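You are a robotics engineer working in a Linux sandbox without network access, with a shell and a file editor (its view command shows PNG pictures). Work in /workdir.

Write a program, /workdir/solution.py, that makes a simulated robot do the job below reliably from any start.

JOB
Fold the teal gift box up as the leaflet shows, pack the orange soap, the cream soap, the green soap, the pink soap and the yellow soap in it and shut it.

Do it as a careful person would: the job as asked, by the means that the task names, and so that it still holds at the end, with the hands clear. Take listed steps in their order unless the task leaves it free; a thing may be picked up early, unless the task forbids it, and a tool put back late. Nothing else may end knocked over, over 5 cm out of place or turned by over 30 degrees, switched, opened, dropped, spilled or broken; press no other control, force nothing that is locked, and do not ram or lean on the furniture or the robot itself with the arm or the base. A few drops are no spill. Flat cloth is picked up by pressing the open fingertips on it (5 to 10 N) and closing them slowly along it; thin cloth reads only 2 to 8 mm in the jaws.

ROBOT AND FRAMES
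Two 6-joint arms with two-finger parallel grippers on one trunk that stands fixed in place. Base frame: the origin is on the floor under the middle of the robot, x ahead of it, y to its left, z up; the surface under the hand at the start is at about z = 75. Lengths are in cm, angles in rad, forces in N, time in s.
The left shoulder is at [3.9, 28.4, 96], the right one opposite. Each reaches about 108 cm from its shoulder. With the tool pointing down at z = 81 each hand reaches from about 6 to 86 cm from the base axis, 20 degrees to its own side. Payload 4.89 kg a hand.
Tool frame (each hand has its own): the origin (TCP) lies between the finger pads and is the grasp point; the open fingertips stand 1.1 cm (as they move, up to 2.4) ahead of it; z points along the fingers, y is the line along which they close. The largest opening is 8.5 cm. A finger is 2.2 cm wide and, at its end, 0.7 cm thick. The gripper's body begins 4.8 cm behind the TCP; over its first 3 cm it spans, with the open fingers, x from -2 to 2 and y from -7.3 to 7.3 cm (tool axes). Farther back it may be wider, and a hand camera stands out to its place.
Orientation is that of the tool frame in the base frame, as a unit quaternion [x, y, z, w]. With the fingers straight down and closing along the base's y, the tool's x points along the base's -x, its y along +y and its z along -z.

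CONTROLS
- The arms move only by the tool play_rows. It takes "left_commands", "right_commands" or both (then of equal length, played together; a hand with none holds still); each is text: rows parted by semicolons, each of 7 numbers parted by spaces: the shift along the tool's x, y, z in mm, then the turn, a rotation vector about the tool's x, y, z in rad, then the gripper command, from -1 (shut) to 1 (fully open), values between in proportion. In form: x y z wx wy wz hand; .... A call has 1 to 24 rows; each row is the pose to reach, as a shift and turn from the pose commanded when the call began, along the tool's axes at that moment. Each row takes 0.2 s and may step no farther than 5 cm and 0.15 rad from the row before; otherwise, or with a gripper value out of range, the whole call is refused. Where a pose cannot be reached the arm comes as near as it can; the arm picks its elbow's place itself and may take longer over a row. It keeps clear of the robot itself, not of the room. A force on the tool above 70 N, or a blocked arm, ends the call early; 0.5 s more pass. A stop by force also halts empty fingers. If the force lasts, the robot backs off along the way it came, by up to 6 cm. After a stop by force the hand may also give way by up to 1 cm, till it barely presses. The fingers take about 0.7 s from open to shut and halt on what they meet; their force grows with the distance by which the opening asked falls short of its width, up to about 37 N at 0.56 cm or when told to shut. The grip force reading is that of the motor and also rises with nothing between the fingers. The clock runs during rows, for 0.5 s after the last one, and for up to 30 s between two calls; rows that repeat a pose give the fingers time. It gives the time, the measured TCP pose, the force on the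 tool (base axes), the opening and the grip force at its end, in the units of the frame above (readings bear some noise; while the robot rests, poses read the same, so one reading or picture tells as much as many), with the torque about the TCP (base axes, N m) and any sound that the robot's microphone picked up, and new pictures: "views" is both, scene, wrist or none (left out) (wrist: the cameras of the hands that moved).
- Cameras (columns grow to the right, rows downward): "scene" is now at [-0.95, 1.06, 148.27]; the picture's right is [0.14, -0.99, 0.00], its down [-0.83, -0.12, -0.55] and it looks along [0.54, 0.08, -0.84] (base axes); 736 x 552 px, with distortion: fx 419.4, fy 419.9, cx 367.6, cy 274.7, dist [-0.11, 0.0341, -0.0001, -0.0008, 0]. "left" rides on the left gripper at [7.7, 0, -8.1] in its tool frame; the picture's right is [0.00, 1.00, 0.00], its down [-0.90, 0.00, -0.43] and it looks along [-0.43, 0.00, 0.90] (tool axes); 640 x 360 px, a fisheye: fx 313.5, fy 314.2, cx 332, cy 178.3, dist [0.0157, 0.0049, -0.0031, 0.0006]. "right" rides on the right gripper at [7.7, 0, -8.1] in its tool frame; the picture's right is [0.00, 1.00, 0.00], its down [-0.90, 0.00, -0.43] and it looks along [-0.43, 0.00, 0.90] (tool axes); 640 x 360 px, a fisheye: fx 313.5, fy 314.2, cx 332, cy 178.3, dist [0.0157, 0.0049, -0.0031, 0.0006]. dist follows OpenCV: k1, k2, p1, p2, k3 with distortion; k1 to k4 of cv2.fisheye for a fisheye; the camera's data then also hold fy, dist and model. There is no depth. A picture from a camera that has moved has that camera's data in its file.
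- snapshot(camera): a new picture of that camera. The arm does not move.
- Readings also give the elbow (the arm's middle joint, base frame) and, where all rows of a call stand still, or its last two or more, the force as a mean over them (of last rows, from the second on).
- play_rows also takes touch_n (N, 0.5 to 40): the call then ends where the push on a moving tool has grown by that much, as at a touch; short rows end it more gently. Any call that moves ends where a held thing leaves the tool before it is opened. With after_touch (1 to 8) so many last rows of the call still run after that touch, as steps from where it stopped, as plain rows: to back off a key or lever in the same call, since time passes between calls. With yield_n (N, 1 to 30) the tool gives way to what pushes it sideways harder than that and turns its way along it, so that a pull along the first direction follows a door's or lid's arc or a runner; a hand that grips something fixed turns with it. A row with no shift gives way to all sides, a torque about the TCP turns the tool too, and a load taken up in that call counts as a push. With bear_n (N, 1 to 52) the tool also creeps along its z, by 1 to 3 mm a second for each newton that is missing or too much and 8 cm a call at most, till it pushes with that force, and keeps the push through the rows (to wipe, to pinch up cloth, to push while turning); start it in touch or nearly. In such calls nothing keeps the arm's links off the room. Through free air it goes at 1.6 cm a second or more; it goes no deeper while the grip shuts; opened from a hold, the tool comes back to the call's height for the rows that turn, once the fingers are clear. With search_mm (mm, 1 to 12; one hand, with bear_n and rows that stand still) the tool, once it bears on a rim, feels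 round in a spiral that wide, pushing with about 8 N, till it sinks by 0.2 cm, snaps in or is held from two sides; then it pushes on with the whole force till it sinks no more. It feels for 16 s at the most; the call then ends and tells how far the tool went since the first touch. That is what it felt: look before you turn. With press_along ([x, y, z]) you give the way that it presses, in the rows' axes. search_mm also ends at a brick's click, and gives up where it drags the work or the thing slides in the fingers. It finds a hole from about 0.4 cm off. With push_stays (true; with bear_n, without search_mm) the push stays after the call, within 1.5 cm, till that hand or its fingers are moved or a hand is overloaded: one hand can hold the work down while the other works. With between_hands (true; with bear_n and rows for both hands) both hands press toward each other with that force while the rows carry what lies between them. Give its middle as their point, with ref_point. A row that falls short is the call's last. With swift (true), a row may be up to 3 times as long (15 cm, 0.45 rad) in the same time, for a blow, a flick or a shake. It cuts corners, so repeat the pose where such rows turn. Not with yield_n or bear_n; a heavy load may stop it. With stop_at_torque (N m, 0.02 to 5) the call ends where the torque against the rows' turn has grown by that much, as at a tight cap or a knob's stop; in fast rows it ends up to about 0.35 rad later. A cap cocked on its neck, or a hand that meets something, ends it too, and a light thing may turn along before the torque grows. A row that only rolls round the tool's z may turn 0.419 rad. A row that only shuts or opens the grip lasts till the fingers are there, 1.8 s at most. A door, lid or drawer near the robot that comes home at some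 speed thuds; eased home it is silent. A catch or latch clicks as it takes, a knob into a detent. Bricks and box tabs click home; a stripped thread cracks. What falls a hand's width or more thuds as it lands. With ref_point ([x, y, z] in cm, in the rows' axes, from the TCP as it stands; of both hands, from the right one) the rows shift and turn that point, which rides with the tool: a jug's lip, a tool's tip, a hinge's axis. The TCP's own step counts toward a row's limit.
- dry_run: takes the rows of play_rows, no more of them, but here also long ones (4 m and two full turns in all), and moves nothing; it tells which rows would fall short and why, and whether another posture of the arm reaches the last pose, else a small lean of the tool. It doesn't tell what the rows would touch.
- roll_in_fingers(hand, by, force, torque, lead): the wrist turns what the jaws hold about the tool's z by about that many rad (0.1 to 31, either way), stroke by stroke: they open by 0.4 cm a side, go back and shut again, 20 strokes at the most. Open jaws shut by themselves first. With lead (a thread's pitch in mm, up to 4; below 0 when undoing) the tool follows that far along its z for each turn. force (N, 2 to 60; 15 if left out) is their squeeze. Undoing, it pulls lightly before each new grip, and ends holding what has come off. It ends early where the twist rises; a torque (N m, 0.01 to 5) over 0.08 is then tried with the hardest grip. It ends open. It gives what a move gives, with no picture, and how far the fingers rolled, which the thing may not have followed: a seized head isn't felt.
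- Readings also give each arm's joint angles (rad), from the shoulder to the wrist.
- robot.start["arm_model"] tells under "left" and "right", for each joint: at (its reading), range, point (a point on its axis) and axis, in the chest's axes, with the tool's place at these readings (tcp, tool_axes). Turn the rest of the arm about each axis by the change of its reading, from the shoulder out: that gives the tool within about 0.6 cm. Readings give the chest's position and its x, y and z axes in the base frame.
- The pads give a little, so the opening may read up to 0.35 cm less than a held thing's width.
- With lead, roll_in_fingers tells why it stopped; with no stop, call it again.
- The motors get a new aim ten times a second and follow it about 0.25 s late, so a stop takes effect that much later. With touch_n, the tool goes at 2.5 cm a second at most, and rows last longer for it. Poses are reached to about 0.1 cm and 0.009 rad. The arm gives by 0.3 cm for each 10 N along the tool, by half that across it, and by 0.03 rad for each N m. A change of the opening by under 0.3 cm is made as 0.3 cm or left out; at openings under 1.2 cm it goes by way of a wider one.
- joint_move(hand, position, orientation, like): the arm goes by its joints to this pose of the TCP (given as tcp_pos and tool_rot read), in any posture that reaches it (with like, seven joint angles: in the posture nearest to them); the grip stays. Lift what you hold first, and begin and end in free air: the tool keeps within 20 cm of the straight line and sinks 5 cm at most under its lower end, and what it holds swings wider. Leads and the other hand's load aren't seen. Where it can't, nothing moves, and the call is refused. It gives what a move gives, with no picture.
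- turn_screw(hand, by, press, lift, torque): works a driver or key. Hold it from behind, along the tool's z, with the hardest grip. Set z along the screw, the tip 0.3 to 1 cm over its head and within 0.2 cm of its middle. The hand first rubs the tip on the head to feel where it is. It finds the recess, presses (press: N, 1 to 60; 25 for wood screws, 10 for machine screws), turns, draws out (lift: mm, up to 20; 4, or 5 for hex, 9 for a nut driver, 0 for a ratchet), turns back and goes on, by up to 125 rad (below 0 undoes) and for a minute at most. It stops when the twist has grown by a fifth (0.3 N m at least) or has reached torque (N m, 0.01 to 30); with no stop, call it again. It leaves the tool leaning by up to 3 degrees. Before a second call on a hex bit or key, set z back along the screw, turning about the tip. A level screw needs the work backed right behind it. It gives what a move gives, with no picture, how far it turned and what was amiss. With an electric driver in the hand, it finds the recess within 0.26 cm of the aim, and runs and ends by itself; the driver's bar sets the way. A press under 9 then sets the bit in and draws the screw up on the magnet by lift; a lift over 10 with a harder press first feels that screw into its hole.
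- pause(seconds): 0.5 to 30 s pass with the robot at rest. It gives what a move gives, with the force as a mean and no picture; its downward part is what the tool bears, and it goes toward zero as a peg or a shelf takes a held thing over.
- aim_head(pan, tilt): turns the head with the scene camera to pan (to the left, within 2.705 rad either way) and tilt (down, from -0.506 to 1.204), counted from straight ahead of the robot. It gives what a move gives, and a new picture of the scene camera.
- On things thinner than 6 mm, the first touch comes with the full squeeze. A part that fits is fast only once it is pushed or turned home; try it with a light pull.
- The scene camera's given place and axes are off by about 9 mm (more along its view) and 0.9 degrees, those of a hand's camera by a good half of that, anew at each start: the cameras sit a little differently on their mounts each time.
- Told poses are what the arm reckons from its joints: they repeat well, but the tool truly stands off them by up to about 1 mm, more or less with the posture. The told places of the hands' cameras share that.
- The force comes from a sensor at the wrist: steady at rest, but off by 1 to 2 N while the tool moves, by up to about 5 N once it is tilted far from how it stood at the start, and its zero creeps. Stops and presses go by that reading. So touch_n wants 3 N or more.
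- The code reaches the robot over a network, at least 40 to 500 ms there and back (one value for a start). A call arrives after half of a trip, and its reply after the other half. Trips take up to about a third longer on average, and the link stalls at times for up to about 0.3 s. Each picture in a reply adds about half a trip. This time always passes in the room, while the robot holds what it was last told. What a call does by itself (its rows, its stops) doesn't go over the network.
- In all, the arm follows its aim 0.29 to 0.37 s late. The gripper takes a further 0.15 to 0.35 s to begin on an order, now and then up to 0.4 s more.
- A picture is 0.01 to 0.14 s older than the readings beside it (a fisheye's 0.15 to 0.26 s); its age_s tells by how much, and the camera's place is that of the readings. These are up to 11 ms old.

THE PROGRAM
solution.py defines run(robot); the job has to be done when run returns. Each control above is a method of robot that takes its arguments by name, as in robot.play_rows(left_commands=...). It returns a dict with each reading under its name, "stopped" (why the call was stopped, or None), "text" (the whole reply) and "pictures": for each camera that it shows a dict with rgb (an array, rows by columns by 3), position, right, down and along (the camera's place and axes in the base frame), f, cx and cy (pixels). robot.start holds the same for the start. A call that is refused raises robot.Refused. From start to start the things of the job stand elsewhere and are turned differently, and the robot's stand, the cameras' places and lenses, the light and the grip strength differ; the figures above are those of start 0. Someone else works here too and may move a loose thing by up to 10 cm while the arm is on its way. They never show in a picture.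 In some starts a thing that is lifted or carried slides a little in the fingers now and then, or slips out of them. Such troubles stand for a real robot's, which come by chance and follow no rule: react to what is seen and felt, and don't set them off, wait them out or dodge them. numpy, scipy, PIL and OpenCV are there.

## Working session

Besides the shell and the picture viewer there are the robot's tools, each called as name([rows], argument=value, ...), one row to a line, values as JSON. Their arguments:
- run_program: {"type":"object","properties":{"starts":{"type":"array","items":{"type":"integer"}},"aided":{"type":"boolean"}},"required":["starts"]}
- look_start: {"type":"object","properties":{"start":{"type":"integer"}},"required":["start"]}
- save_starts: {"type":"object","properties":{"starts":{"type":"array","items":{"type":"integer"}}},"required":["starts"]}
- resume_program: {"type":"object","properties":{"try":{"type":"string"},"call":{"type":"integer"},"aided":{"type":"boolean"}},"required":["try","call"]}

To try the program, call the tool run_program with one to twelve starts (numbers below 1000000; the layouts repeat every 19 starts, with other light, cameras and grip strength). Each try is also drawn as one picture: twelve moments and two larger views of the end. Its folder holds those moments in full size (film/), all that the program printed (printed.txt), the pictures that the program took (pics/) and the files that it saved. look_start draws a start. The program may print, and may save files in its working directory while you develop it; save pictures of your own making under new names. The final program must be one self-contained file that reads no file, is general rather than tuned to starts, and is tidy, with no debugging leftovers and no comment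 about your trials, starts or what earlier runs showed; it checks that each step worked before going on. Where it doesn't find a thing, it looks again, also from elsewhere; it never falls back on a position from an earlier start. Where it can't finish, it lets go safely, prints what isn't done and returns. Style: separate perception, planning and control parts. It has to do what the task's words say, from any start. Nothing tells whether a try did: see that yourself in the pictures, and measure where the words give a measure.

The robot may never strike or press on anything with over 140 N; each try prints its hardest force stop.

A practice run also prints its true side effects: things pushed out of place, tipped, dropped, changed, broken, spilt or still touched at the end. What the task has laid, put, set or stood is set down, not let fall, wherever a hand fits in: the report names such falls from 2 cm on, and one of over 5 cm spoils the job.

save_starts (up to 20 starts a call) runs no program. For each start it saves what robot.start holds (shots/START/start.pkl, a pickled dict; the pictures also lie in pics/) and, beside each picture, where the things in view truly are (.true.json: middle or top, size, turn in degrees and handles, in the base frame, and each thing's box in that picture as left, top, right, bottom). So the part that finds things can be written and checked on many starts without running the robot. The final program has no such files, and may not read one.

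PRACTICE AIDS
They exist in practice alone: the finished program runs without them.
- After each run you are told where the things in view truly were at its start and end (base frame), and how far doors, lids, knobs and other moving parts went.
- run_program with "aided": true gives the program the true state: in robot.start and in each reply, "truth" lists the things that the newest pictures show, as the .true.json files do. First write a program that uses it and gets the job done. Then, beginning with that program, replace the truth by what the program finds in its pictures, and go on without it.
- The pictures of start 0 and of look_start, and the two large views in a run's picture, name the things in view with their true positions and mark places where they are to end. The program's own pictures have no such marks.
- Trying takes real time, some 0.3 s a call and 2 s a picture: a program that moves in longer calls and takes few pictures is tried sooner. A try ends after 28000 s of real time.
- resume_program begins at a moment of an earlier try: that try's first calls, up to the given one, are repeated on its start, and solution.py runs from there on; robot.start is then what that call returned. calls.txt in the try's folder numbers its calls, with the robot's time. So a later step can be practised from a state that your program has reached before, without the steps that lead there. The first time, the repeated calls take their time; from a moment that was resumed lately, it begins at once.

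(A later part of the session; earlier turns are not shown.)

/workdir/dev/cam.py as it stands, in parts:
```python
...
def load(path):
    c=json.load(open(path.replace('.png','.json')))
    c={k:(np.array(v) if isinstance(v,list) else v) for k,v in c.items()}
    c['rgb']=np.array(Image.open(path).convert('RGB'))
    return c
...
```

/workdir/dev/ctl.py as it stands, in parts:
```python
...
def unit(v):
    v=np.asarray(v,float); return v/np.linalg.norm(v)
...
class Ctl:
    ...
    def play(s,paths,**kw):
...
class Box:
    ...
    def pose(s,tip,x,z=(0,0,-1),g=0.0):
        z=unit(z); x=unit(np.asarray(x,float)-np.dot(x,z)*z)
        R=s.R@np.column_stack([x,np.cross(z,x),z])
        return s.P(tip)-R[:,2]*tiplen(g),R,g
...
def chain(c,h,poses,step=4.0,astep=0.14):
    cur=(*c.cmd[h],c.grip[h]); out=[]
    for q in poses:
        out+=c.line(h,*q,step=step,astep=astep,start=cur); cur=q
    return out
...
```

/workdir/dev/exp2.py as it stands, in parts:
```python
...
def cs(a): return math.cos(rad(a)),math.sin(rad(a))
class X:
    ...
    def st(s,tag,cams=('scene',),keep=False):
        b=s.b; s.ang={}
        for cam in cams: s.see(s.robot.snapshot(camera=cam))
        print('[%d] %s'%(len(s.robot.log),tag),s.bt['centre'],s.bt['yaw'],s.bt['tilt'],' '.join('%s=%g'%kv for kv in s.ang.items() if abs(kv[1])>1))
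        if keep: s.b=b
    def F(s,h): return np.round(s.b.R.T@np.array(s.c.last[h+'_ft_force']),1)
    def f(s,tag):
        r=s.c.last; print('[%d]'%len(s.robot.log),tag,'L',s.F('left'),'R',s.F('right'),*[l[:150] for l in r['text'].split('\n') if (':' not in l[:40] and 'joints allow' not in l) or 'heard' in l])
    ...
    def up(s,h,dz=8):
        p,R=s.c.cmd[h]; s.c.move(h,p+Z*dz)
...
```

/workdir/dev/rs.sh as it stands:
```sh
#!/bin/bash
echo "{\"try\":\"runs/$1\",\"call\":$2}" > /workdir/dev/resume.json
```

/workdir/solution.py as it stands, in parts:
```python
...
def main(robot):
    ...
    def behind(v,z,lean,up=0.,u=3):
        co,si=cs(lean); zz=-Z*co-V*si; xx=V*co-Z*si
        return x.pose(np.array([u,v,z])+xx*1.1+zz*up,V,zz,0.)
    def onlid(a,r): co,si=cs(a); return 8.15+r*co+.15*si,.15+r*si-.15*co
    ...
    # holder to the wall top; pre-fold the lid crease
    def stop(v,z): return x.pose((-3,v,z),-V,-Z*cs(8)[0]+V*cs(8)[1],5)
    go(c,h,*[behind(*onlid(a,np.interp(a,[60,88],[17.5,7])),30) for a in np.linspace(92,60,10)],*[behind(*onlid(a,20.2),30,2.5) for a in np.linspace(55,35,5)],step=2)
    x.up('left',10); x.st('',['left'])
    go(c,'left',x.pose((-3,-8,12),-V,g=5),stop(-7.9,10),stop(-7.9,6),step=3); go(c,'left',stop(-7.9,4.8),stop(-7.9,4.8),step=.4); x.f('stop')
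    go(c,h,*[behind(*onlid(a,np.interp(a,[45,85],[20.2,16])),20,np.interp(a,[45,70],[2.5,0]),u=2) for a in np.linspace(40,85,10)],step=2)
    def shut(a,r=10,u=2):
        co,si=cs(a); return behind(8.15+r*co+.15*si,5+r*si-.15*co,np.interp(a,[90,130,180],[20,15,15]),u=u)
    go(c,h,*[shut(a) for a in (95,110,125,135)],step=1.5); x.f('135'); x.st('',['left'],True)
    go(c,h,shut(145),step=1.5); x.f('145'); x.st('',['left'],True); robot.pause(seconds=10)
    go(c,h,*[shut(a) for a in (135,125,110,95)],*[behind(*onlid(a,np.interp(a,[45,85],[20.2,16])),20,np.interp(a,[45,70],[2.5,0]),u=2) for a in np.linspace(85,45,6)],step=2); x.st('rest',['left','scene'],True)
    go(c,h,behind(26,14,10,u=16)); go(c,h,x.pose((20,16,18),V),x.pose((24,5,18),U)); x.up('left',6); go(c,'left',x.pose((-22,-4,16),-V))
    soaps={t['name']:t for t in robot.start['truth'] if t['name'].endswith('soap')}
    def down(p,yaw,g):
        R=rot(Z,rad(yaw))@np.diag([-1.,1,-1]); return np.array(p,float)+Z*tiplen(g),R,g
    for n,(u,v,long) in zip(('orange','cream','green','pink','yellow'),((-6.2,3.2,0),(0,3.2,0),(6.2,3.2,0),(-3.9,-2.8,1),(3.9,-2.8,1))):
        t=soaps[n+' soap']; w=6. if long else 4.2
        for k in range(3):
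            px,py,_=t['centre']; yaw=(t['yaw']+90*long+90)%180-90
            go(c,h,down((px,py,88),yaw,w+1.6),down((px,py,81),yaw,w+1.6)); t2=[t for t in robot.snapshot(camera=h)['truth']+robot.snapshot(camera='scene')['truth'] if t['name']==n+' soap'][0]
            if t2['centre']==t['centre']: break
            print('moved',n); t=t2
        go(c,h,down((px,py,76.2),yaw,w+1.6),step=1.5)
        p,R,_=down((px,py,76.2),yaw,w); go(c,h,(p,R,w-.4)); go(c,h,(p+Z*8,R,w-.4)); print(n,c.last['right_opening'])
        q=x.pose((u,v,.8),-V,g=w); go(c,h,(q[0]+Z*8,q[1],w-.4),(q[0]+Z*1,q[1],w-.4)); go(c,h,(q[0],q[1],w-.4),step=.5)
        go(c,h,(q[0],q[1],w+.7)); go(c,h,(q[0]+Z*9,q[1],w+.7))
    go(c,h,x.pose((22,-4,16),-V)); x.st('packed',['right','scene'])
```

```bash
cd /workdir; python3 - <<'EOF'
import pickle
d=pickle.load(open('runs/045_start4/log.pkl','rb'))
for i,(n,k,r) in enumerate(d['log']):
    if i<232: continue
    if n=='snapshot' and k['camera']=='scene': print(i+1,[(t['name'][:6],t['centre'],t['yaw']) for t in r['truth'] if t['name'] in('teal gift box','cream soap')])
    elif n=='play_rows' and i<275: print(i+1,r['right_tcp_pos'],r['right_ft_force'],r['right_opening'])
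EOF
```

```text
234 [('teal g', [46.0, 2.2, 75.1], -108.0), ('cream ', [53.1, -32.0, 76.8], -3.0)]
235 [67.36, -21.53, 91.14] [0.0, 0.4, -0.4] 0.0
236 [43.51, -22.1, 95.37] [-0.2, 0.3, 0.1] 0.0
237 [43.56, -22.09, 95.33] [-0.5, 0.6, 0.1] 0.0
238 [43.55, -22.09, 95.33] [-0.5, 0.3, -0.1] 0.0
239 [43.18, -36.04, 82.89] [-0.7, -0.1, 0.6] 5.84
241 [('teal g', [46.0, 2.2, 75.1], -108.0), ('cream ', [53.1, -32.0, 76.8], -3.0)]
242 [43.17, -36.07, 78.05] [-0.6, 0.6, 0.0] 5.84
243 [43.18, -36.07, 78.37] [-0.3, 0.1, -0.2] 4.2
244 [43.16, -36.1, 86.38] [-0.5, 0.7, -1.0] 4.2
245 [51.15, 7.09, 78.97] [-0.5, 0.3, -0.3] 4.2
246 [51.16, 7.09, 77.92] [-0.3, 0.6, -0.8] 4.2
247 [51.16, 7.09, 77.92] [-0.4, 0.3, -0.1] 4.92
248 [51.13, 7.07, 86.92] [-0.5, -0.2, 0.1] 4.92
249 [53.11, -32.05, 82.88] [-0.4, 0.4, 0.2] 5.84
251 [('teal g', [48.0, -1.9, 75.1], -118.0), ('cream ', [48.3, -35.6, 76.8], -4.0)]
252 [50.69, -33.8, 82.87] [-0.3, 0.1, 0.1] 5.84
254 [('teal g', [48.0, -1.9, 75.1], -118.0), ('cream ', [46.0, -37.3, 76.8], -3.0)]
255 [45.96, -37.3, 82.86] [-0.4, 0.3, 0.2] 5.84
257 [('teal g', [48.0, -1.9, 75.1], -118.0), ('cream ', [46.0, -37.3, 76.8], -3.0)]
258 [45.98, -37.3, 78.1] [-0.4, 0.3, 0.3] 5.8
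259 [45.97, -37.3, 78.35] [-0.2, 0.4, 0.2] 4.2
260 [45.96, -37.3, 86.34] [-0.2, 0.0, -1.1] 4.2
261 [49.27, 1.35, 79.67] [-2.6, -2.5, 16.1] 4.2
262 [49.26, 1.31, 79.6] [-10.5, -9.5, 40.2] 4.2
263 [49.32, 1.37, 79.62] [-0.3, 0.3, -0.1] 4.92
264 [49.26, 1.2, 86.96] [-0.1, 0.3, -0.8] 4.92
265 [43.07, -28.13, 82.93] [-1.0, -0.5, 0.3] 5.8
267 [('teal g', [48.1, -1.9, 75.1], -118.0), ('cream ', [48.5, 1.5, 78.0], -11.0)]
268 [43.1, -28.11, 78.08] [-0.5, 0.4, 0.0] 5.8
269 [43.08, -28.11, 78.41] [-0.3, 0.3, 0.0] 4.2
270 [43.08, -28.11, 86.36] [-0.5, 0.4, -0.7] 4.2
271 [47.28, -4.62, 78.94] [-0.2, 0.5, -0.4] 4.2
272 [47.29, -4.63, 77.96] [-0.5, 0.1, -0.5] 4.2
273 [47.29, -4.64, 77.95] [-0.6, 0.1, -0.1] 4.92
274 [47.28, -4.67, 86.98] [-0.2, 0.2, -0.2] 4.92
275 [52.97, -24.0, 82.36] [-0.8, 0.2, 0.4] 7.6
277 [('teal g', [48.1, -1.8, 75.1], -118.0), ('cream ', [48.0, 1.8, 77.7], -6.0)]
287 [('teal g', [42.8, 27.5, 75.1], -139.0), ('cream ', [43.0, 30.0, 77.6], -29.0)]
297 [('teal g', [42.8, 27.5, 75.1], -139.0), ('cream ', [43.0, 30.0, 77.6], -29.0)]
```

```bash
cd /workdir; python3 - <<'EOF'
s=open('solution.py').read()
s=s.replace("go(c,h,(q[0]+Z*8,q[1],w-.4),(q[0]+Z*1,q[1],w-.4))","go(c,h,x.pose((19,-5,9),-V,g=w)[:2]+(w-.4,),x.pose((u,-4,9),-V,g=w)[:2]+(w-.4,),(q[0]+Z*8,q[1],w-.4),(q[0]+Z*1,q[1],w-.4))")
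s=s.replace("go(c,h,(q[0]+Z*9,q[1],w+.7))","go(c,h,(q[0]+Z*8,q[1],w+.7),x.pose((u,-4,9),-V,g=w+.7),x.pose((19,-5,10),-V,g=w+.7))")
s=s.replace("for k in range(3):\n            px","for k in range(5):\n            px")
s+='''    def vblock(sg,psi,th,gap=0.,lift=0.):
        be=min(90,47+(psi-74)*.6); H=np.array([0,8.15+4.85*cs(be)[0],.15+4.85*cs(be)[1]])
        l=V*cs(psi)[0]+Z*cs(psi)[1]; n=-V*cs(psi)[1]+Z*cs(psi)[0]
        e=sg*U*cs(th)[0]+n*cs(th)[1]; m=sg*U*cs(th)[1]-n*cs(th)[0]
        sB=11.8; sA=sB-np.interp(psi,[90,155],[0,2.5])
        A=H+l*sA+sg*U*7.6; B=H+l*sB+sg*U*10.2+e*2.4
        y=unit(B-A); w=np.linalg.norm(B-A); z0=-Z-sg*U*.2-V*np.interp(psi,[74,110],[.45,.1]); z=unit(z0-(z0@y)*y)
        xx=np.cross(y,z); xx=xx*np.sign(xx@(sg*U+V))
        def sup(side,d): return max((side*y*(w/2+t)+xx*k-z*j)@d for t in(0,.7) for k in(-1.1,1.1) for j in(0,))
        M=np.array([n,-m,l]); rhs=np.array([n@A-.15-gap-sup(-1,n),-m@B-.15-gap-sup(1,-m),l@(A+B)/2])
        return x.pose(np.linalg.solve(M,rhs)+Z*lift,xx,z,w)
    def both(specs,**kw): return c.play({hh:[vblock(sg,*q) for q in specs] for hh,sg in(('left',-1),('right',1))},**kw)
    for hh,sg in(('left',-1),('right',1)):
        go(c,hh,x.pose((sg*22,0,20),sg*U,g=4),x.pose((sg*20,15,22),unit(sg*U+V),g=4),vblock(sg,74,45,1.,6),vblock(sg,74,45,1.))
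    x.st('ready',['left','right','scene'],True)
    both([(74,45,.5),(74,45),(76,52),(78,59),(80,66),(82,73),(84,80),(86,87),(88,92),(90,95)]); x.f('squeezed'); x.st('',['left','right'],True)
    for a in (110,125,135,145,155):
        both([(a-k,95) for k in (15,12,9,6,3,0) if a-k>c.__dict__.get('psi',90)]); c.psi=a; x.f('%d'%a); x.st('',['left','right'],True)
        if max(np.linalg.norm(x.F(hh)) for hh in('left','right'))>15: return
    x.st('',['scene'],True)
'''
open('solution.py','w').write(s)
EOF
dev/rs.sh 045_start4 244
```

```text
(no output)
```

resume_program(try="runs/045_start4", call=244, aided=true)

```text
start 4: the program ran to its end; ended at 620 s after 79 calls; force stops 0; side effects: soap box right dust is still touched; soap box left dust is still touched; picture: runs/046_start4/film.png
truly, at the start (base frame, cm): teal gift box middle [47.3, 5.0, 75.1], turned -92.0 degrees; orange soap middle [43.2, -36.1, 76.8], turned 4.0 degrees; teal gift box inside top [47.4, 4.9, 75.3], turned -92.0 degrees; cream soap middle [53.1, -32.0, 76.8], turned -3.0 degrees; green soap middle [43.1, -28.1, 76.8], turned -1.0 degrees; pink soap middle [53.0, -24.0, 76.8], turned 6.0 degrees; yellow soap middle [43.0, -20.1, 76.8], turned 2.0 degrees; clothes peg jaw middle [63.3, -57.9, 86.0], turned to -0.0 degrees (shut 0.0, open 18.0); clothes peg middle [59.9, -57.9, 86.0], turned -92.0 degrees; clothes peg jaw middle [58.9, -57.9, 86.0], turned to -0.0 degrees (shut 0.0, open 18.0); clothes peg middle [64.4, -57.9, 86.0], turned -91.0 degrees; clothes peg jaw middle [67.2, -57.8, 86.0], turned to -0.0 degrees (shut 0.0, open 18.0); clothes peg middle [56.1, -57.9, 86.0], turned -89.0 degrees; clothes peg middle [68.2, -57.7, 86.0], turned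 -89.0 degrees; clothes peg jaw middle [55.0, -57.9, 86.0], turned to -0.0 degrees (shut 0.0, open 18.0); clothes peg middle [59.3, -66.5, 86.0], turned -93.0 degrees
truly, at the end (base frame, cm): teal gift box middle [45.0, 2.3, 75.1], turned -108.0 degrees; teal gift box left lid wing middle [49.1, 13.6, 81.8], turned to 7.4 degrees (shut 90.0, open 0.0); teal gift box right lid wing middle [41.5, -9.2, 81.8], turned to 7.4 degrees (shut 90.0, open 0.0); teal gift box right side middle [41.6, -7.8, 77.6], turned to 88.8 degrees (shut 90.0, open 0.0); teal gift box left side middle [48.4, 12.5, 77.6], turned to 88.8 degrees (shut 90.0, open 0.0); teal gift box lid middle [45.7, 2.1, 81.9], turned to 73.9 degrees (shut 90.0, open 0.0); teal gift box right back ear middle [49.3, -7.6, 77.6], turned to 102.4 degrees (shut 90.0, open 0.0); teal gift box left back ear middle [54.4, 7.7, 77.6], turned to 102.4 degrees (shut 90.0, open 0.0); teal gift box lid flap middle [37.8, 4.7, 82.2], turned to 77.3 degrees (shut 90.0, open 0.0); teal gift box wall top middle [37.6, 4.8, 80.0], turned to 85.2 degrees (shut 90.0, open 0.0); teal gift box front wall middle [37.3, 4.9, 77.6], turned to 89.4 degrees (shut 90.0, open 0.0); teal gift box back wall middle [52.7, -0.3, 77.6], turned to 91.0 degrees (shut 90.0, open 0.0); soap board middle [48.1, -28.1, 75.4], turned 1.0 degrees
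truly, parts that move: clothes peg jaw turns from 0 (shut) to 18 (open) degrees: -0 at the start, -0 to -0 on the way, -0 at the end; clothes peg jaw turns from 0 (shut) to 18 (open) degrees: -0 at the start, -0 to -0 on the way, -0 at the end; clothes peg jaw turns from 0 (shut) to 18 (open) degrees: -0 at the start, -0 to -0 on the way, -0 at the end; clothes peg jaw turns from 0 (shut) to 18 (open) degrees: -0 at the start, -0 to -0 on the way, -0 at the end; teal gift box right side turns from 90 (shut) to 0 (open) degrees: 89.6 at the start, 88.8 to 89.6 on the way, 88.8 at the end; teal gift box left back ear turns from 90 (shut) to 0 (open) degrees: 76.6 at the start, 76.6 to 154 on the way, 102.4 at the end; teal gift box inner wall turns from 90 (shut) to 0 (open) degrees: 94.1 at the start, 93.9 to 94.1 on the way, 93.9 at the end; teal gift box right front ear turns from 90 (shut) to 0 (open) degrees: 89.6 at the start, 89.6 to 90 on the way, 89.6 at the end
==== resumed after call 244
orange 4.2
moved cream
moved cream
cream 4.2
green 4.2
pink 6.0
yellow 6.0
[297] packed [46.0, 2.2, 75.1] -108.0 0 RS=89.4 LS=89.9 RW=43.5 LW=43.9 RB=91.7 LB=92.2 WT=85.2 IW=93.9
[304] ready [46.0, 2.2, 75.1] -108.0 0 LW=43.9 RW=43.5 FLAP=77.3 LID=26.8 RB=91.7 LB=92.2 BW=47.2 LS=89.9 RS=89.4
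[305] squeezed L [-2.   0.3  0.5] R [-0.4 -0.8 -1. ]
[307]  [46.0, 2.1, 75.1] -109.0 0 LW=49.5 RW=47.4 FLAP=77.3 LID=32.6 RB=91.6 LB=92.1 BW=65.9 LS=89.9 RS=89.4
[308] 110 L [-1.   0.2  0.9] R [ 0.3 -0.1 -0.2]
[310]  [46.0, 2.1, 75.1] -109.0 0 LW=49.5 RW=47.4 LID=37.7 FLAP=77.3 RB=91.6 LB=92.1 LS=89.9 RS=89.4 BW=80.1
[311] 125 L [-1.2  0.5  1.7] R [-0.  -0.2  0.7]
[313]  [45.9, 2.1, 75.1] -109.0 0 LW=49.5 RW=47.4 LID=42.1 FLAP=77.3 LS=89.9 RS=89.4 RB=91.6 LB=92.1 BW=90.5
[314] 135 L [-1.6  1.1  2.9] R [ 0.9 -0.   1.3]
[316]  [45.6, 2.1, 75.1] -109.0 0 RW=39.6 LW=39.7 LID=52 RS=88.8 LS=88.8 FLAP=77.3 RB=102 LB=102.6 WT=85.2
[317] 145 L [-1.   0.2  3.5] R [0.5 0.9 1.9]
[319]  [45.1, 2.3, 75.1] -108.0 0 RW=21.7 LW=21.8 RS=88.8 LS=88.8 LID=62.8 FLAP=77.3 RB=102.5 LB=102.8 WT=85.2
[320] 155 L [-1.1  0.7  2.6] R [-0.6 -0.3  1.8]
[322]  [45.0, 2.3, 75.1] -108.0 0 LW=7.4 RW=7.4 RS=88.8 LS=88.8 LID=73.9 RB=102.5 LB=102.7 FLAP=77.3 WT=85.2
[323]  [45.0, 2.3, 75.1] -108.0 0 LW=7.4 RW=7.4 RS=88.8 LS=88.8 LID=73.9 RB=102.4 LB=102.5 FLAP=77.3 WT=85.2 FW=89.4 BW=91
```

```bash
cd /workdir; python3 - <<'EOF'
s=open('solution.py').read()
a=s.index("    go(c,h,*[shut(a) for a in (95,110,125,135)]"); b=s.index("    go(c,h,behind(26,14,10,u=16))")
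s=s[:a]+"""    go(c,h,*[shut(a) for a in (95,105,112,112)],step=1.5); x.f('112'); x.st('',['left'],True)
    go(c,h,*[shut(a) for a in (105,95)],*[behind(*onlid(a,np.interp(a,[45,85],[20.2,16])),20,np.interp(a,[45,70],[2.5,0]),u=2) for a in np.linspace(85,38,6)],step=2); x.st('rest',['left','scene'],True)
"""+s[b:]
s=s.replace("go(c,h,behind(26,14,10,u=16));","go(c,h,behind(28,12,15,u=18));")
s=s[:s.index("    def vblock(")]
s+='''    def vblock(sg,psi,th,gap=0.,lift=0.,w=4.5):
        be=min(90,47+(psi-55)*.85); H=np.array([0,8.15+4.85*cs(be)[0],.15+4.85*cs(be)[1]])
        l=V*cs(psi)[0]+Z*cs(psi)[1]; n=-V*cs(psi)[1]+Z*cs(psi)[0]
        e=sg*U*cs(th)[0]+n*cs(th)[1]; m=sg*U*cs(th)[1]-n*cs(th)[0]; d=2.7
        sB=np.interp(psi,[55,90],[13.5,12.5]); ds=np.interp(psi,[90,155],[0,2.2])*cs(th)[1]
        B=H+l*sB+sg*U*10.2+e*d; A=B-n*d*cs(th)[1]-l*ds; A=A-sg*U*math.sqrt(w*w-np.sum((A-B)**2))
        y=unit(B-A); z0=-Z-sg*U*.2-V*np.interp(psi,[55,85,110],[.62,.3,.1]); z=unit(z0-(z0@y)*y)
        xx=np.cross(y,z); xx=xx*np.sign(xx@(sg*U+V))
        def sup(side,dd): return max((side*y*(w/2+t)+xx*k)@dd for t in(0,.7) for k in(-1.1,1.1))
        mid=(A+B)/2+xx*1.1
        p=mid+n*(n@A-.15-gap-sup(-1,n)-n@mid)
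        p=p+sg*U*((-m@p)-(-m@B-.15-sup(1,-m)))/max(cs(th)[1],.7)*(th>30)
        return x.pose(p+Z*lift,xx,z,w)
    def both(specs,**kw): return c.play({hh:chain(c,hh,[vblock(sg,*q) for q in specs],step=9,astep=9) for hh,sg in(('left',-1),('right',1))},**kw)
    for hh,sg in(('left',-1),('right',1)):
        go(c,hh,x.pose((sg*22,0,18),sg*U,g=4.5),x.pose((sg*20,22,17),unit(sg*U*.3+V),g=4.5),vblock(sg,55,0,3.),vblock(sg,55,0,2.))
    x.st('ready',['left','right','scene'],True)
    both([(55,0,1.)]+[(a,0) for a in range(55,121,5)]); x.f('120'); x.st('',['left','right'],True)
    for t0 in (0,30,60):
        both([(120+t/25,t) for t in range(t0+5,t0+36 if t0==60 else t0+31,5)]); x.f('squeezed'); x.st('',['left','right'],True)
    c.psi=124
    for a in (135,145,155):
        both([(a-k,95) for k in (9,6,3,0) if a-k>c.psi]); c.psi=a; x.f('%d'%a); x.st('',['left','right'],True)
        if max(np.linalg.norm(x.F(hh)) for hh in('left','right'))>15: return
    x.st('',['scene'],True)
'''
open('solution.py','w').write(s)
EOF
dev/rs.sh 045_start4 226
```

```text
(no output)
```

resume_program(try="runs/045_start4", call=226, aided=true)

```text
start 4: the program ran to its end; ended at 581 s after 70 calls; force stops 0; side effects: soap box lid is still touched; picture: runs/047_start4/film.png
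truly, at the start (base frame, cm): teal gift box middle [47.3, 5.0, 75.1], turned -92.0 degrees; orange soap middle [43.2, -36.1, 76.8], turned 4.0 degrees; teal gift box inside top [47.4, 4.9, 75.3], turned -92.0 degrees; cream soap middle [53.1, -32.0, 76.8], turned -3.0 degrees; green soap middle [43.1, -28.1, 76.8], turned -1.0 degrees; pink soap middle [53.0, -24.0, 76.8], turned 6.0 degrees; yellow soap middle [43.0, -20.1, 76.8], turned 2.0 degrees; clothes peg jaw middle [63.3, -57.9, 86.0], turned to -0.0 degrees (shut 0.0, open 18.0); clothes peg middle [59.9, -57.9, 86.0], turned -92.0 degrees; clothes peg jaw middle [58.9, -57.9, 86.0], turned to -0.0 degrees (shut 0.0, open 18.0); clothes peg middle [64.4, -57.9, 86.0], turned -91.0 degrees; clothes peg jaw middle [67.2, -57.8, 86.0], turned to -0.0 degrees (shut 0.0, open 18.0); clothes peg middle [56.1, -57.9, 86.0], turned -89.0 degrees; clothes peg middle [68.2, -57.7, 86.0], turned -89.0 degrees; clothes peg jaw middle [55.0, -57.9, 86.0], turned to -0.0 degrees (shut 0.0, open 18.0); clothes peg middle [59.3, -66.5, 86.0], turned -93.0 degrees
truly, at the end (base frame, cm): teal gift box middle [46.2, 2.2, 75.1], turned -108.0 degrees; orange soap middle [51.2, 7.0, 76.4], turned -18.0 degrees; teal gift box inside top [46.4, 2.1, 75.3], turned -108.0 degrees; cream soap middle [49.3, 1.0, 76.4], turned -18.0 degrees; green soap middle [47.4, -4.9, 76.4], turned -18.0 degrees; pink soap middle [44.8, 6.8, 76.4], turned 71.0 degrees; yellow soap middle [42.3, -0.7, 76.4], turned 72.0 degrees; teal gift box left lid wing middle [65.4, 8.0, 84.9], turned to 49.9 degrees (shut 90.0, open 0.0); teal gift box lid flap middle [66.7, -4.4, 90.7], turned to 79.0 degrees (shut 90.0, open 0.0); teal gift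 box lid middle [62.6, -3.1, 83.7], turned to 5.5 degrees (shut 90.0, open 0.0); teal gift box right side middle [42.9, -8.0, 77.6], turned to 89.3 degrees (shut 90.0, open 0.0); teal gift box left back ear middle [56.0, 7.4, 77.6], turned to 92.1 degrees (shut 90.0, open 0.0); teal gift box back wall middle [55.7, -0.9, 76.7], turned to 39.7 degrees (shut 90.0, open 0.0); teal gift box right back ear middle [51.1, -7.8, 77.6], turned to 91.6 degrees (shut 90.0, open 0.0); soap board middle [48.1, -28.1, 75.4], turned 1.0 degrees; teal gift box right lid wing middle [58.4, -13.7, 84.9], turned to 48.3 degrees (shut 90.0, open 0.0)
truly, parts that move: clothes peg jaw turns from 0 (shut) to 18 (open) degrees: -0 at the start, -0 to -0 on the way, -0 at the end; clothes peg jaw turns from 0 (shut) to 18 (open) degrees: -0 at the start, -0 to -0 on the way, -0 at the end; clothes peg jaw turns from 0 (shut) to 18 (open) degrees: -0 at the start, -0 to -0 on the way, -0 at the end; clothes peg jaw turns from 0 (shut) to 18 (open) degrees: -0 at the start, -0 to -0 on the way, -0 at the end; teal gift box right side turns from 90 (shut) to 0 (open) degrees: 89.6 at the start, 89.3 to 89.6 on the way, 89.3 at the end; teal gift box left back ear turns from 90 (shut) to 0 (open) degrees: 76.6 at the start, 76.6 to 154 on the way, 92.1 at the end; teal gift box inner wall turns from 90 (shut) to 0 (open) degrees: 94.1 at the start, 94.1 to 94.1 on the way, 94.1 at the end; teal gift box right front ear turns from 90 (shut) to 0 (open) degrees: 89.6 at the start, 89.6 to 89.6 on the way, 89.6 at the end
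==== resumed after call 226
[227] 112 L [-0.  -0.9  8.8] R [ 0.2  1.3 -0.1]
[228]  [46.2, 2.2, 75.2] -108.0 0 WT=85 LID=20.5 IW=94.1 FW=89.5 FLAP=79 RW=48.3 RF=89.6 LS=89.9 BW=90.6
[231] rest [46.2, 2.2, 75.1] -108.0 0 WT=85 IW=94.1 FW=89.4 FLAP=79 LID=5.7 RF=89.6 LS=89.9 RW=48.3 LW=49.9
orange 4.2
moved cream
moved cream
cream 4.2
green 4.2
pink 6.0
yellow 6.0
[294] packed [46.2, 2.2, 75.1] -108.0 0 LS=89.9 RS=89.3 LB=92.1 RB=91.6 LW=49.9 RW=48.3 WT=85 IW=94.1
SHORT ['left hand out of reach, approached as far as the arm can'] row 2 (row 2: joint 6 at its end (1 is at the shoulder); short by 1.0 cm and 0.07 rad)
```

```bash
cd /workdir; python3 - <<'EOF'
s=open('solution.py').read()
s=s.replace("return x.pose(p+Z*lift,xx,z,w)","return x.pose(p+Z*lift,-xx,z,w)")
s=s.replace("x.pose((sg*22,0,18),sg*U,g=4.5),x.pose((sg*20,22,17),unit(sg*U*.3+V),g=4.5),vblock(sg,55,0,3.),vblock(sg,55,0,2.))","x.pose((sg*22,0,18),-V,g=4.5),x.pose((sg*20,24,19),-V,g=4.5),vblock(sg,55,0,7.,7),vblock(sg,55,0,5.))")
s=s.replace("both([(55,0,1.)]+","both([(55,0,4.),(55,0,3.),(55,0,2.),(55,0,1.)]+")
open('solution.py','w').write(s)
EOF
dev/rs.sh 047_start4 294
```

```text
(no output)
```

resume_program(try="runs/047_start4", call=294, aided=true)

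```text
start 4: the program ran to its end; ended at 579 s after 1 calls; force stops 0; side effects: none; picture: runs/048_start4/film.png
truly, at the start (base frame, cm): teal gift box middle [47.3, 5.0, 75.1], turned -92.0 degrees; orange soap middle [43.2, -36.1, 76.8], turned 4.0 degrees; teal gift box inside top [47.4, 4.9, 75.3], turned -92.0 degrees; cream soap middle [53.1, -32.0, 76.8], turned -3.0 degrees; green soap middle [43.1, -28.1, 76.8], turned -1.0 degrees; pink soap middle [53.0, -24.0, 76.8], turned 6.0 degrees; yellow soap middle [43.0, -20.1, 76.8], turned 2.0 degrees; clothes peg jaw middle [63.3, -57.9, 86.0], turned to -0.0 degrees (shut 0.0, open 18.0); clothes peg middle [59.9, -57.9, 86.0], turned -92.0 degrees; clothes peg jaw middle [58.9, -57.9, 86.0], turned to -0.0 degrees (shut 0.0, open 18.0); clothes peg middle [64.4, -57.9, 86.0], turned -91.0 degrees; clothes peg jaw middle [67.2, -57.8, 86.0], turned to -0.0 degrees (shut 0.0, open 18.0); clothes peg middle [56.1, -57.9, 86.0], turned -89.0 degrees; clothes peg middle [68.2, -57.7, 86.0], turned -89.0 degrees; clothes peg jaw middle [55.0, -57.9, 86.0], turned to -0.0 degrees (shut 0.0, open 18.0); clothes peg middle [59.3, -66.5, 86.0], turned -93.0 degrees
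truly, at the end (base frame, cm): teal gift box middle [46.2, 2.2, 75.1], turned -108.0 degrees; orange soap middle [51.2, 7.1, 76.4], turned -18.0 degrees; teal gift box inside top [46.4, 2.2, 75.3], turned -108.0 degrees; cream soap middle [49.3, 1.0, 76.4], turned -18.0 degrees; green soap middle [47.4, -4.8, 76.4], turned -18.0 degrees; pink soap middle [44.7, 6.8, 76.4], turned 72.0 degrees; yellow soap middle [42.3, -0.7, 76.4], turned 72.0 degrees; teal gift box lid flap middle [66.7, -4.3, 90.7], turned to 79.0 degrees (shut 90.0, open 0.0); teal gift box left lid wing middle [65.3, 8.1, 84.9], turned to 49.9 degrees (shut 90.0, open 0.0); teal gift box lid middle [62.7, -3.0, 83.7], turned to 5.5 degrees (shut 90.0, open 0.0); teal gift box right side middle [43.0, -8.0, 77.6], turned to 89.3 degrees (shut 90.0, open 0.0); teal gift box right back ear middle [51.2, -7.7, 77.6], turned to 91.6 degrees (shut 90.0, open 0.0); soap board middle [48.1, -28.1, 75.4], turned 1.0 degrees; teal gift box right lid wing middle [58.5, -13.7, 84.9], turned to 48.3 degrees (shut 90.0, open 0.0); teal gift box left back ear middle [56.0, 7.5, 77.6], turned to 92.1 degrees (shut 90.0, open 0.0); teal gift box wall top middle [38.7, 4.6, 80.0], turned to 85.0 degrees (shut 90.0, open 0.0)
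truly, parts that move: clothes peg jaw turns from 0 (shut) to 18 (open) degrees: -0 at the start, -0 to -0 on the way, -0 at the end; clothes peg jaw turns from 0 (shut) to 18 (open) degrees: -0 at the start, -0 to -0 on the way, -0 at the end; clothes peg jaw turns from 0 (shut) to 18 (open) degrees: -0 at the start, -0 to -0 on the way, -0 at the end; clothes peg jaw turns from 0 (shut) to 18 (open) degrees: -0 at the start, -0 to -0 on the way, -0 at the end; teal gift box wall top turns from 90 (shut) to 0 (open) degrees: 85 at the start, 85 to 85 on the way, 85 at the end; teal gift box lid flap turns from 90 (shut) to 0 (open) degrees: 79 at the start, 79 to 79 on the way, 79 at the end; teal gift box inner wall turns from 90 (shut) to 0 (open) degrees: 94.1 at the start, 94.1 to 94.1 on the way, 94.1 at the end; teal gift box front wall turns from 90 (shut) to 0 (open) degrees: 89.4 at the start, 89.4 to 89.5 on the way, 89.4 at the end
==== resumed after call 294
[294] packed [46.2, 2.2, 75.1] -108.0 0 LS=89.9 RS=89.3 LB=92.1 RB=91.6 LW=49.9 RW=48.3 WT=85 IW=94.1
SHORT ['left hand out of reach, approached as far as the arm can'] row 13 (row 13: joint 3 at its end (1 is at the shoulder); short by 2.2 cm and 0.122 rad)
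```

```bash
cd /workdir; python3 - <<'EOF'
s=open('solution.py').read()
a=s.index("    for hh,sg in(('left',-1),('right',1)):\n        go(c,hh,x.pose((sg*22"); b=s.index("    for t0 in (0,30,60):")
s=s[:a]+"""    go(c,h,x.pose((22,0,18),-V,g=4.5),x.pose((20,22,17),-V,g=4.5),vblock(1,55,0,5.,1),vblock(1,55,0,4.))
    go(c,h,*[vblock(1,a,0) for a in range(55,91,5)]); x.f('90'); x.st('',['right','scene'])
    go(c,'left',x.pose((-22,0,22),-V,g=4.5),x.pose((-18,14,22),-V,g=4.5),vblock(-1,90,0,3.,5),vblock(-1,90,0,2.),vblock(-1,90,0)); go(c,h,vblock(1,90,0))
    both([(a,0) for a in range(93,121,3)]); x.f('120'); x.st('',['left','right'],True)
"""+s[b:]
open('solution.py','w').write(s)
EOF
python3 - <<'EOF'
import pickle,pprint
d=pickle.load(open('/workdir/shots/4/start.pkl','rb'))
pprint.pprint(d['arm_model']['right'],width=160); print(d['arm_model'].keys(), [k for k in d])
EOF
```

```text
{'at': [-0.37577, 0.18169, 0.0, 1.73992, 1.92126, 1.56975, -0.37594],
 'axis': [[0.0, 0.0, 1.0],
          [0.367, 0.9302, 0.0],
          [0.0, 0.0, 0.0],
          [0.367, 0.9302, 0.0],
          [-0.367, -0.9302, 0.0],
          [-0.9302, 0.367, 0.0004],
          [0.0001, 0.0011, -1.0]],
 'point': [[6.0, -42.0, 0.0],
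           [11.06, -29.16, 0.0],
           [11.06, -29.16, 0.0],
           [13.4, -44.17, 41.8],
           [47.65, -57.68, 28.33],
           [52.31, -45.86, 28.33],
           [61.61, -49.52, 18.32]],
 'range': [[-2.96706, 2.96706], [-1.65806, 1.95477], [0.0, 0.0], [0.03491, 2.86234], [-1.15192, 4.76475], [-2.96706, 2.96706], [-3.05433, 3.05433]],
 'slides': [False, False, False, False, False, False, False],
 'tcp': [61.61, -49.51, 4.12],
 'tool_axes': [[-1.0, -0.0002, -0.0001], [-0.0002, 1.0, 0.0011], [0.0001, 0.0011, -1.0]]}
dict_keys(['left', 'right']) ['stopped', 'text', 'time', 'left_tcp_pos', 'left_tool_rot', 'left_ft_force', 'left_moment', 'left_opening', 'left_grip_force', 'left_joint angles', 'left_elbow', 'right_tcp_pos', 'right_tool_rot', 'right_ft_force', 'right_moment', 'right_opening', 'right_grip_force', 'right_joint angles', 'right_elbow', 'chest position', 'chest axes', 'head pan, tilt', 'pictures', 'arm_model']
```

resume_program(try="runs/047_start4", call=294, aided=true)

```text
start 4: the program ran to its end; ended at 603 s after 28 calls; force stops 0; side effects: soap box lid is still touched; soap box right dust is still touched; soap box left dust is still touched; picture: runs/049_start4/film.png
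truly, at the start (base frame, cm): teal gift box middle [47.3, 5.0, 75.1], turned -92.0 degrees; orange soap middle [43.2, -36.1, 76.8], turned 4.0 degrees; teal gift box inside top [47.4, 4.9, 75.3], turned -92.0 degrees; cream soap middle [53.1, -32.0, 76.8], turned -3.0 degrees; green soap middle [43.1, -28.1, 76.8], turned -1.0 degrees; pink soap middle [53.0, -24.0, 76.8], turned 6.0 degrees; yellow soap middle [43.0, -20.1, 76.8], turned 2.0 degrees; clothes peg jaw middle [63.3, -57.9, 86.0], turned to -0.0 degrees (shut 0.0, open 18.0); clothes peg middle [59.9, -57.9, 86.0], turned -92.0 degrees; clothes peg jaw middle [58.9, -57.9, 86.0], turned to -0.0 degrees (shut 0.0, open 18.0); clothes peg middle [64.4, -57.9, 86.0], turned -91.0 degrees; clothes peg jaw middle [67.2, -57.8, 86.0], turned to -0.0 degrees (shut 0.0, open 18.0); clothes peg middle [56.1, -57.9, 86.0], turned -89.0 degrees; clothes peg middle [68.2, -57.7, 86.0], turned -89.0 degrees; clothes peg jaw middle [55.0, -57.9, 86.0], turned to -0.0 degrees (shut 0.0, open 18.0); clothes peg middle [59.3, -66.5, 86.0], turned -93.0 degrees
truly, at the end (base frame, cm): teal gift box middle [45.9, 2.4, 75.1], turned -108.0 degrees; pink soap middle [44.6, 6.9, 76.4], turned 71.0 degrees; yellow soap middle [42.1, -0.5, 76.4], turned 71.0 degrees; teal gift box right lid wing middle [42.9, -7.4, 81.9], turned to 89.0 degrees (shut 90.0, open 0.0); teal gift box left lid wing middle [49.2, 11.9, 81.9], turned to 92.0 degrees (shut 90.0, open 0.0); teal gift box right side middle [42.6, -7.8, 77.6], turned to 89.3 degrees (shut 90.0, open 0.0); teal gift box left side middle [49.2, 12.5, 77.6], turned to 89.8 degrees (shut 90.0, open 0.0); teal gift box lid middle [47.1, 2.0, 83.4], turned to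 63.0 degrees (shut 90.0, open 0.0); teal gift box lid flap middle [39.5, 4.5, 85.3], turned to 79.0 degrees (shut 90.0, open 0.0); teal gift box wall top middle [38.4, 4.8, 80.0], turned to 85.0 degrees (shut 90.0, open 0.0); teal gift box inner wall middle [38.8, 4.7, 77.7], turned to 94.1 degrees (shut 90.0, open 0.0); teal gift box front wall middle [38.1, 4.9, 77.6], turned to 89.4 degrees (shut 90.0, open 0.0); soap board middle [48.1, -28.1, 75.4], turned 1.0 degrees
truly, parts that move: clothes peg jaw turns from 0 (shut) to 18 (open) degrees: -0 at the start, -0 to -0 on the way, -0 at the end; clothes peg jaw turns from 0 (shut) to 18 (open) degrees: -0 at the start, -0 to -0 on the way, -0 at the end; clothes peg jaw turns from 0 (shut) to 18 (open) degrees: -0 at the start, -0 to -0 on the way, -0 at the end; clothes peg jaw turns from 0 (shut) to 18 (open) degrees: -0 at the start, -0 to -0 on the way, -0 at the end; teal gift box left side turns from 90 (shut) to 0 (open) degrees: 89.9 at the start, 89.8 to 89.9 on the way, 89.8 at the end; teal gift box right side turns from 90 (shut) to 0 (open) degrees: 89.3 at the start, 89.3 to 89.3 on the way, 89.3 at the end; teal gift box left back ear turns from 90 (shut) to 0 (open) degrees: 92.1 at the start, 92.1 to 92.1 on the way, 92.1 at the end; teal gift box right back ear turns from 90 (shut) to 0 (open) degrees: 91.6 at the start, 91.6 to 91.7 on the way, 91.7 at the end
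==== resumed after call 294
[294] packed [46.2, 2.2, 75.1] -108.0 0 LS=89.9 RS=89.3 LB=92.1 RB=91.6 LW=49.9 RW=48.3 WT=85 IW=94.1
[296] 90 L [-0.6  0.5  0.7] R [ 0.1 -0.1 -0.8]
[298]  [46.2, 2.2, 75.1] -108.0 0 RW=48.3 FLAP=79 LID=10.4 LW=49.9 RB=91.6 LS=89.9 RS=89.3 BW=78.8 LB=92.1
[301] 120 L [-0.7  0.9  0.9] R [ 0.   0.9 -0.3]
[303]  [46.0, 2.3, 75.1] -108.0 0 RW=48.3 LW=49.9 FLAP=79 LID=28 RS=89.3 LS=89.9 RB=91.6 LB=92.1 BW=90.6
[304] squeezed L [-1.1  0.3  1.3] R [0.1 0.7 0.5]
[306]  [45.9, 2.3, 75.1] -108.0 0 RW=48.3 LW=49.9 FLAP=79 LID=28.7 RS=89.3 LS=89.9 RB=91.6 LB=92.1 BW=90.6
[307] squeezed L [-2.1  0.5  1.9] R [ 0.9 -0.   0. ]
[309]  [45.9, 2.3, 75.1] -108.0 0 RW=58 LW=59.3 FLAP=79 LID=29.9 RS=89.3 LS=89.9 RB=91.6 LB=92.1 BW=90.6
[310] squeezed L [-5.  -0.8  3. ] R [ 4.6 -0.3 -0.4]
[312]  [45.9, 2.4, 75.1] -108.0 0 RW=88.7 LW=93.2 FLAP=79 LID=30.7 RS=89.3 LS=89.9 RB=91.7 LB=92.1 WT=85
[313] 135 L [-4.5 -0.7  1.8] R [ 3.2 -0.2  2.1]
[315]  [45.9, 2.4, 75.1] -108.0 0 RW=89 LW=93.1 FLAP=79 LID=42 RS=89.3 LS=89.9 RB=91.7 LB=92.1 WT=85
[316] 145 L [-4.1 -0.5  2.2] R [3.7 0.  1.3]
[318]  [45.9, 2.4, 75.1] -108.0 0 LW=92.2 RW=89 LS=89.8 RS=89.3 LID=52.2 FLAP=79 LB=92.1 RB=91.7 WT=85
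[319] 155 L [-4.   0.2  2.8] R [ 3.1 -1.6  1.8]
[321]  [45.9, 2.4, 75.1] -108.0 0 RW=89 LW=92 RS=89.3 LS=89.8 LID=63 FLAP=79 RB=91.7 LB=92.1 WT=85
[322]  [45.9, 2.4, 75.1] -108.0 0 RW=89 LW=92 RS=89.3 LS=89.8 LID=63 FLAP=79 WT=85 IW=94.1 FW=89.4
```

```bash
cd /workdir; cat >> solution.py <<'EOF'
    both([(155,t) for t in (85,70,55,40,25,10,0)]); x.f('released'); x.st('',['left','right'],True)
    go(c,'left',vblock(-1,155,0,1.),vblock(-1,155,0,2.,4),x.pose((-12,-12,17),-V,g=5),stop(-12,12),stop(-11,6),step=3); x.st('',['left','right'],True)
    go(c,'left',stop(-7.9,5.6),step=.8); go(c,'left',stop(-7.9,4.9),stop(-7.9,4.9),step=.4); x.f('guide'); x.st('',['left','right'],True)
    for a in (160,165,170,0,175,180,183,185):
        if a==0:
            go(c,'left',stop(-8.5,5.6),stop(-10,7),stop(-12,12),step=1); x.st('left off',['left','right'],True); continue
        go(c,h,vblock(1,a,0),vblock(1,a,0),step=1); x.f('%d'%a); x.st('',['left','right'],True)
        if np.linalg.norm(x.F(h))>15: break
    robot.pause(seconds=14)
    x.up(h,2); x.st('up',['left','right'],True); x.up(h,8); x.st('up',['left','right','scene'],True)
    robot.pause(seconds=20); x.st('later',['left','right','scene'],True)
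EOF
dev/rs.sh 049_start4 322
```

```text
(no output)
```

resume_program(try="runs/049_start4", call=322, aided=true)

```text
start 4: the program crashed; ended at 603 s after 1 calls; force stops 0; side effects: soap box lid is still touched; soap box right dust is still touched; soap box left dust is still touched; picture: runs/050_start4/film.png
truly, at the start (base frame, cm): teal gift box middle [47.3, 5.0, 75.1], turned -92.0 degrees; orange soap middle [43.2, -36.1, 76.8], turned 4.0 degrees; teal gift box inside top [47.4, 4.9, 75.3], turned -92.0 degrees; cream soap middle [53.1, -32.0, 76.8], turned -3.0 degrees; green soap middle [43.1, -28.1, 76.8], turned -1.0 degrees; pink soap middle [53.0, -24.0, 76.8], turned 6.0 degrees; yellow soap middle [43.0, -20.1, 76.8], turned 2.0 degrees; clothes peg jaw middle [63.3, -57.9, 86.0], turned to -0.0 degrees (shut 0.0, open 18.0); clothes peg middle [59.9, -57.9, 86.0], turned -92.0 degrees; clothes peg jaw middle [58.9, -57.9, 86.0], turned to -0.0 degrees (shut 0.0, open 18.0); clothes peg middle [64.4, -57.9, 86.0], turned -91.0 degrees; clothes peg jaw middle [67.2, -57.8, 86.0], turned to -0.0 degrees (shut 0.0, open 18.0); clothes peg middle [56.1, -57.9, 86.0], turned -89.0 degrees; clothes peg middle [68.2, -57.7, 86.0], turned -89.0 degrees; clothes peg jaw middle [55.0, -57.9, 86.0], turned to -0.0 degrees (shut 0.0, open 18.0); clothes peg middle [59.3, -66.5, 86.0], turned -93.0 degrees
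truly, at the end (base frame, cm): teal gift box middle [45.9, 2.4, 75.1], turned -108.0 degrees; orange soap middle [51.1, 7.1, 76.4], turned -18.0 degrees; teal gift box inside top [46.1, 2.3, 75.3], turned -108.0 degrees; cream soap middle [49.1, 1.1, 76.4], turned -19.0 degrees; green soap middle [47.1, -4.7, 76.4], turned -18.0 degrees; pink soap middle [44.6, 6.9, 76.4], turned 71.0 degrees; yellow soap middle [42.1, -0.5, 76.4], turned 71.0 degrees; teal gift box right lid wing middle [42.9, -7.4, 81.9], turned to 89.0 degrees (shut 90.0, open 0.0); teal gift box left lid wing middle [49.2, 11.9, 81.9], turned to 92.0 degrees (shut 90.0, open 0.0); teal gift box right side middle [42.6, -7.8, 77.6], turned to 89.3 degrees (shut 90.0, open 0.0); teal gift box left side middle [49.2, 12.5, 77.6], turned to 89.8 degrees (shut 90.0, open 0.0); teal gift box lid middle [47.1, 2.0, 83.4], turned to 63.0 degrees (shut 90.0, open 0.0); teal gift box lid flap middle [39.5, 4.5, 85.3], turned to 79.0 degrees (shut 90.0, open 0.0); teal gift box right back ear middle [50.8, -7.6, 77.6], turned to 91.7 degrees (shut 90.0, open 0.0); teal gift box left back ear middle [55.7, 7.5, 77.6], turned to 92.1 degrees (shut 90.0, open 0.0); teal gift box wall top middle [38.4, 4.8, 80.0], turned to 85.0 degrees (shut 90.0, open 0.0)
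truly, parts that move: clothes peg jaw turns from 0 (shut) to 18 (open) degrees: -0 at the start, -0 to -0 on the way, -0 at the end; clothes peg jaw turns from 0 (shut) to 18 (open) degrees: -0 at the start, -0 to -0 on the way, -0 at the end; clothes peg jaw turns from 0 (shut) to 18 (open) degrees: -0 at the start, -0 to -0 on the way, -0 at the end; clothes peg jaw turns from 0 (shut) to 18 (open) degrees: -0 at the start, -0 to -0 on the way, -0 at the end; teal gift box left side turns from 90 (shut) to 0 (open) degrees: 89.9 at the start, 89.8 to 89.9 on the way, 89.8 at the end; teal gift box right side turns from 90 (shut) to 0 (open) degrees: 89.3 at the start, 89.3 to 89.3 on the way, 89.3 at the end; teal gift box left back ear turns from 90 (shut) to 0 (open) degrees: 92.1 at the start, 92.1 to 92.1 on the way, 92.1 at the end; teal gift box right back ear turns from 90 (shut) to 0 (open) degrees: 91.6 at the start, 91.6 to 91.7 on the way, 91.7 at the end
==== resumed after call 322
[322]  [45.9, 2.4, 75.1] -108.0 0 RW=89 LW=92 RS=89.3 LS=89.8 LID=63 FLAP=79 WT=85 IW=94.1 FW=89.4
Traceback (most recent call last):
  File "solution.py", line 6, in run
    try: main(robot)
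         ~~~~^^^^^^^
  File "solution.py", line 136, in main
    both([(155,t) for t in (85,70,55,40,25,10,0)]); x.f('released'); x.st('',['left','right'],True)
    ~~~~^^^^^^^^^^^^^^^^^^^^^^^^^^^^^^^^^^^^^^^^^^
  File "solution.py", line 124, in both
    def both(specs,**kw): return c.play({hh:chain(c,hh,[vblock(sg,*q) for q in specs],step=9,astep=9) for hh,sg in(('left',-1),('right',1))},**kw)
                                 ~~~~~~^^^^^^^^^^^^^^^^^^^^^^^^^^^^^^^^^^^^^^^^^^^^^^^^^^^^^^^^^^^^^^^^^^^^^^^^^^^^^^^^^^^^^^^^^^^^^^^^^^^^^^^^^^^
  File "/workdir/dev/ctl.py", line 29, in play
    s.last=s.r.play_rows(**a,**kw)
           ~~~~~~~~~~~~~^^^^^^^^^^
  File "/workdir/dev/replay.py", line 23, in call
    if isinstance(r,tuple): raise s.Refused(r[1])
                            ^^^^^^^^^^^^^^^^^^^^^
Refused: row 4 steps farther than a row can; nothing moved
```

```bash
cd /workdir; sed -i 's/\[vblock(sg,\*q) for q in specs\],step=9,astep=9)/[vblock(sg,*q) for q in specs],step=9,astep=9 if len(robot.log)<322 else .14)/; s/(85,70,55,40,25,10,0)/range(90,-1,-5)/' solution.py
```

```text
(no output)
```

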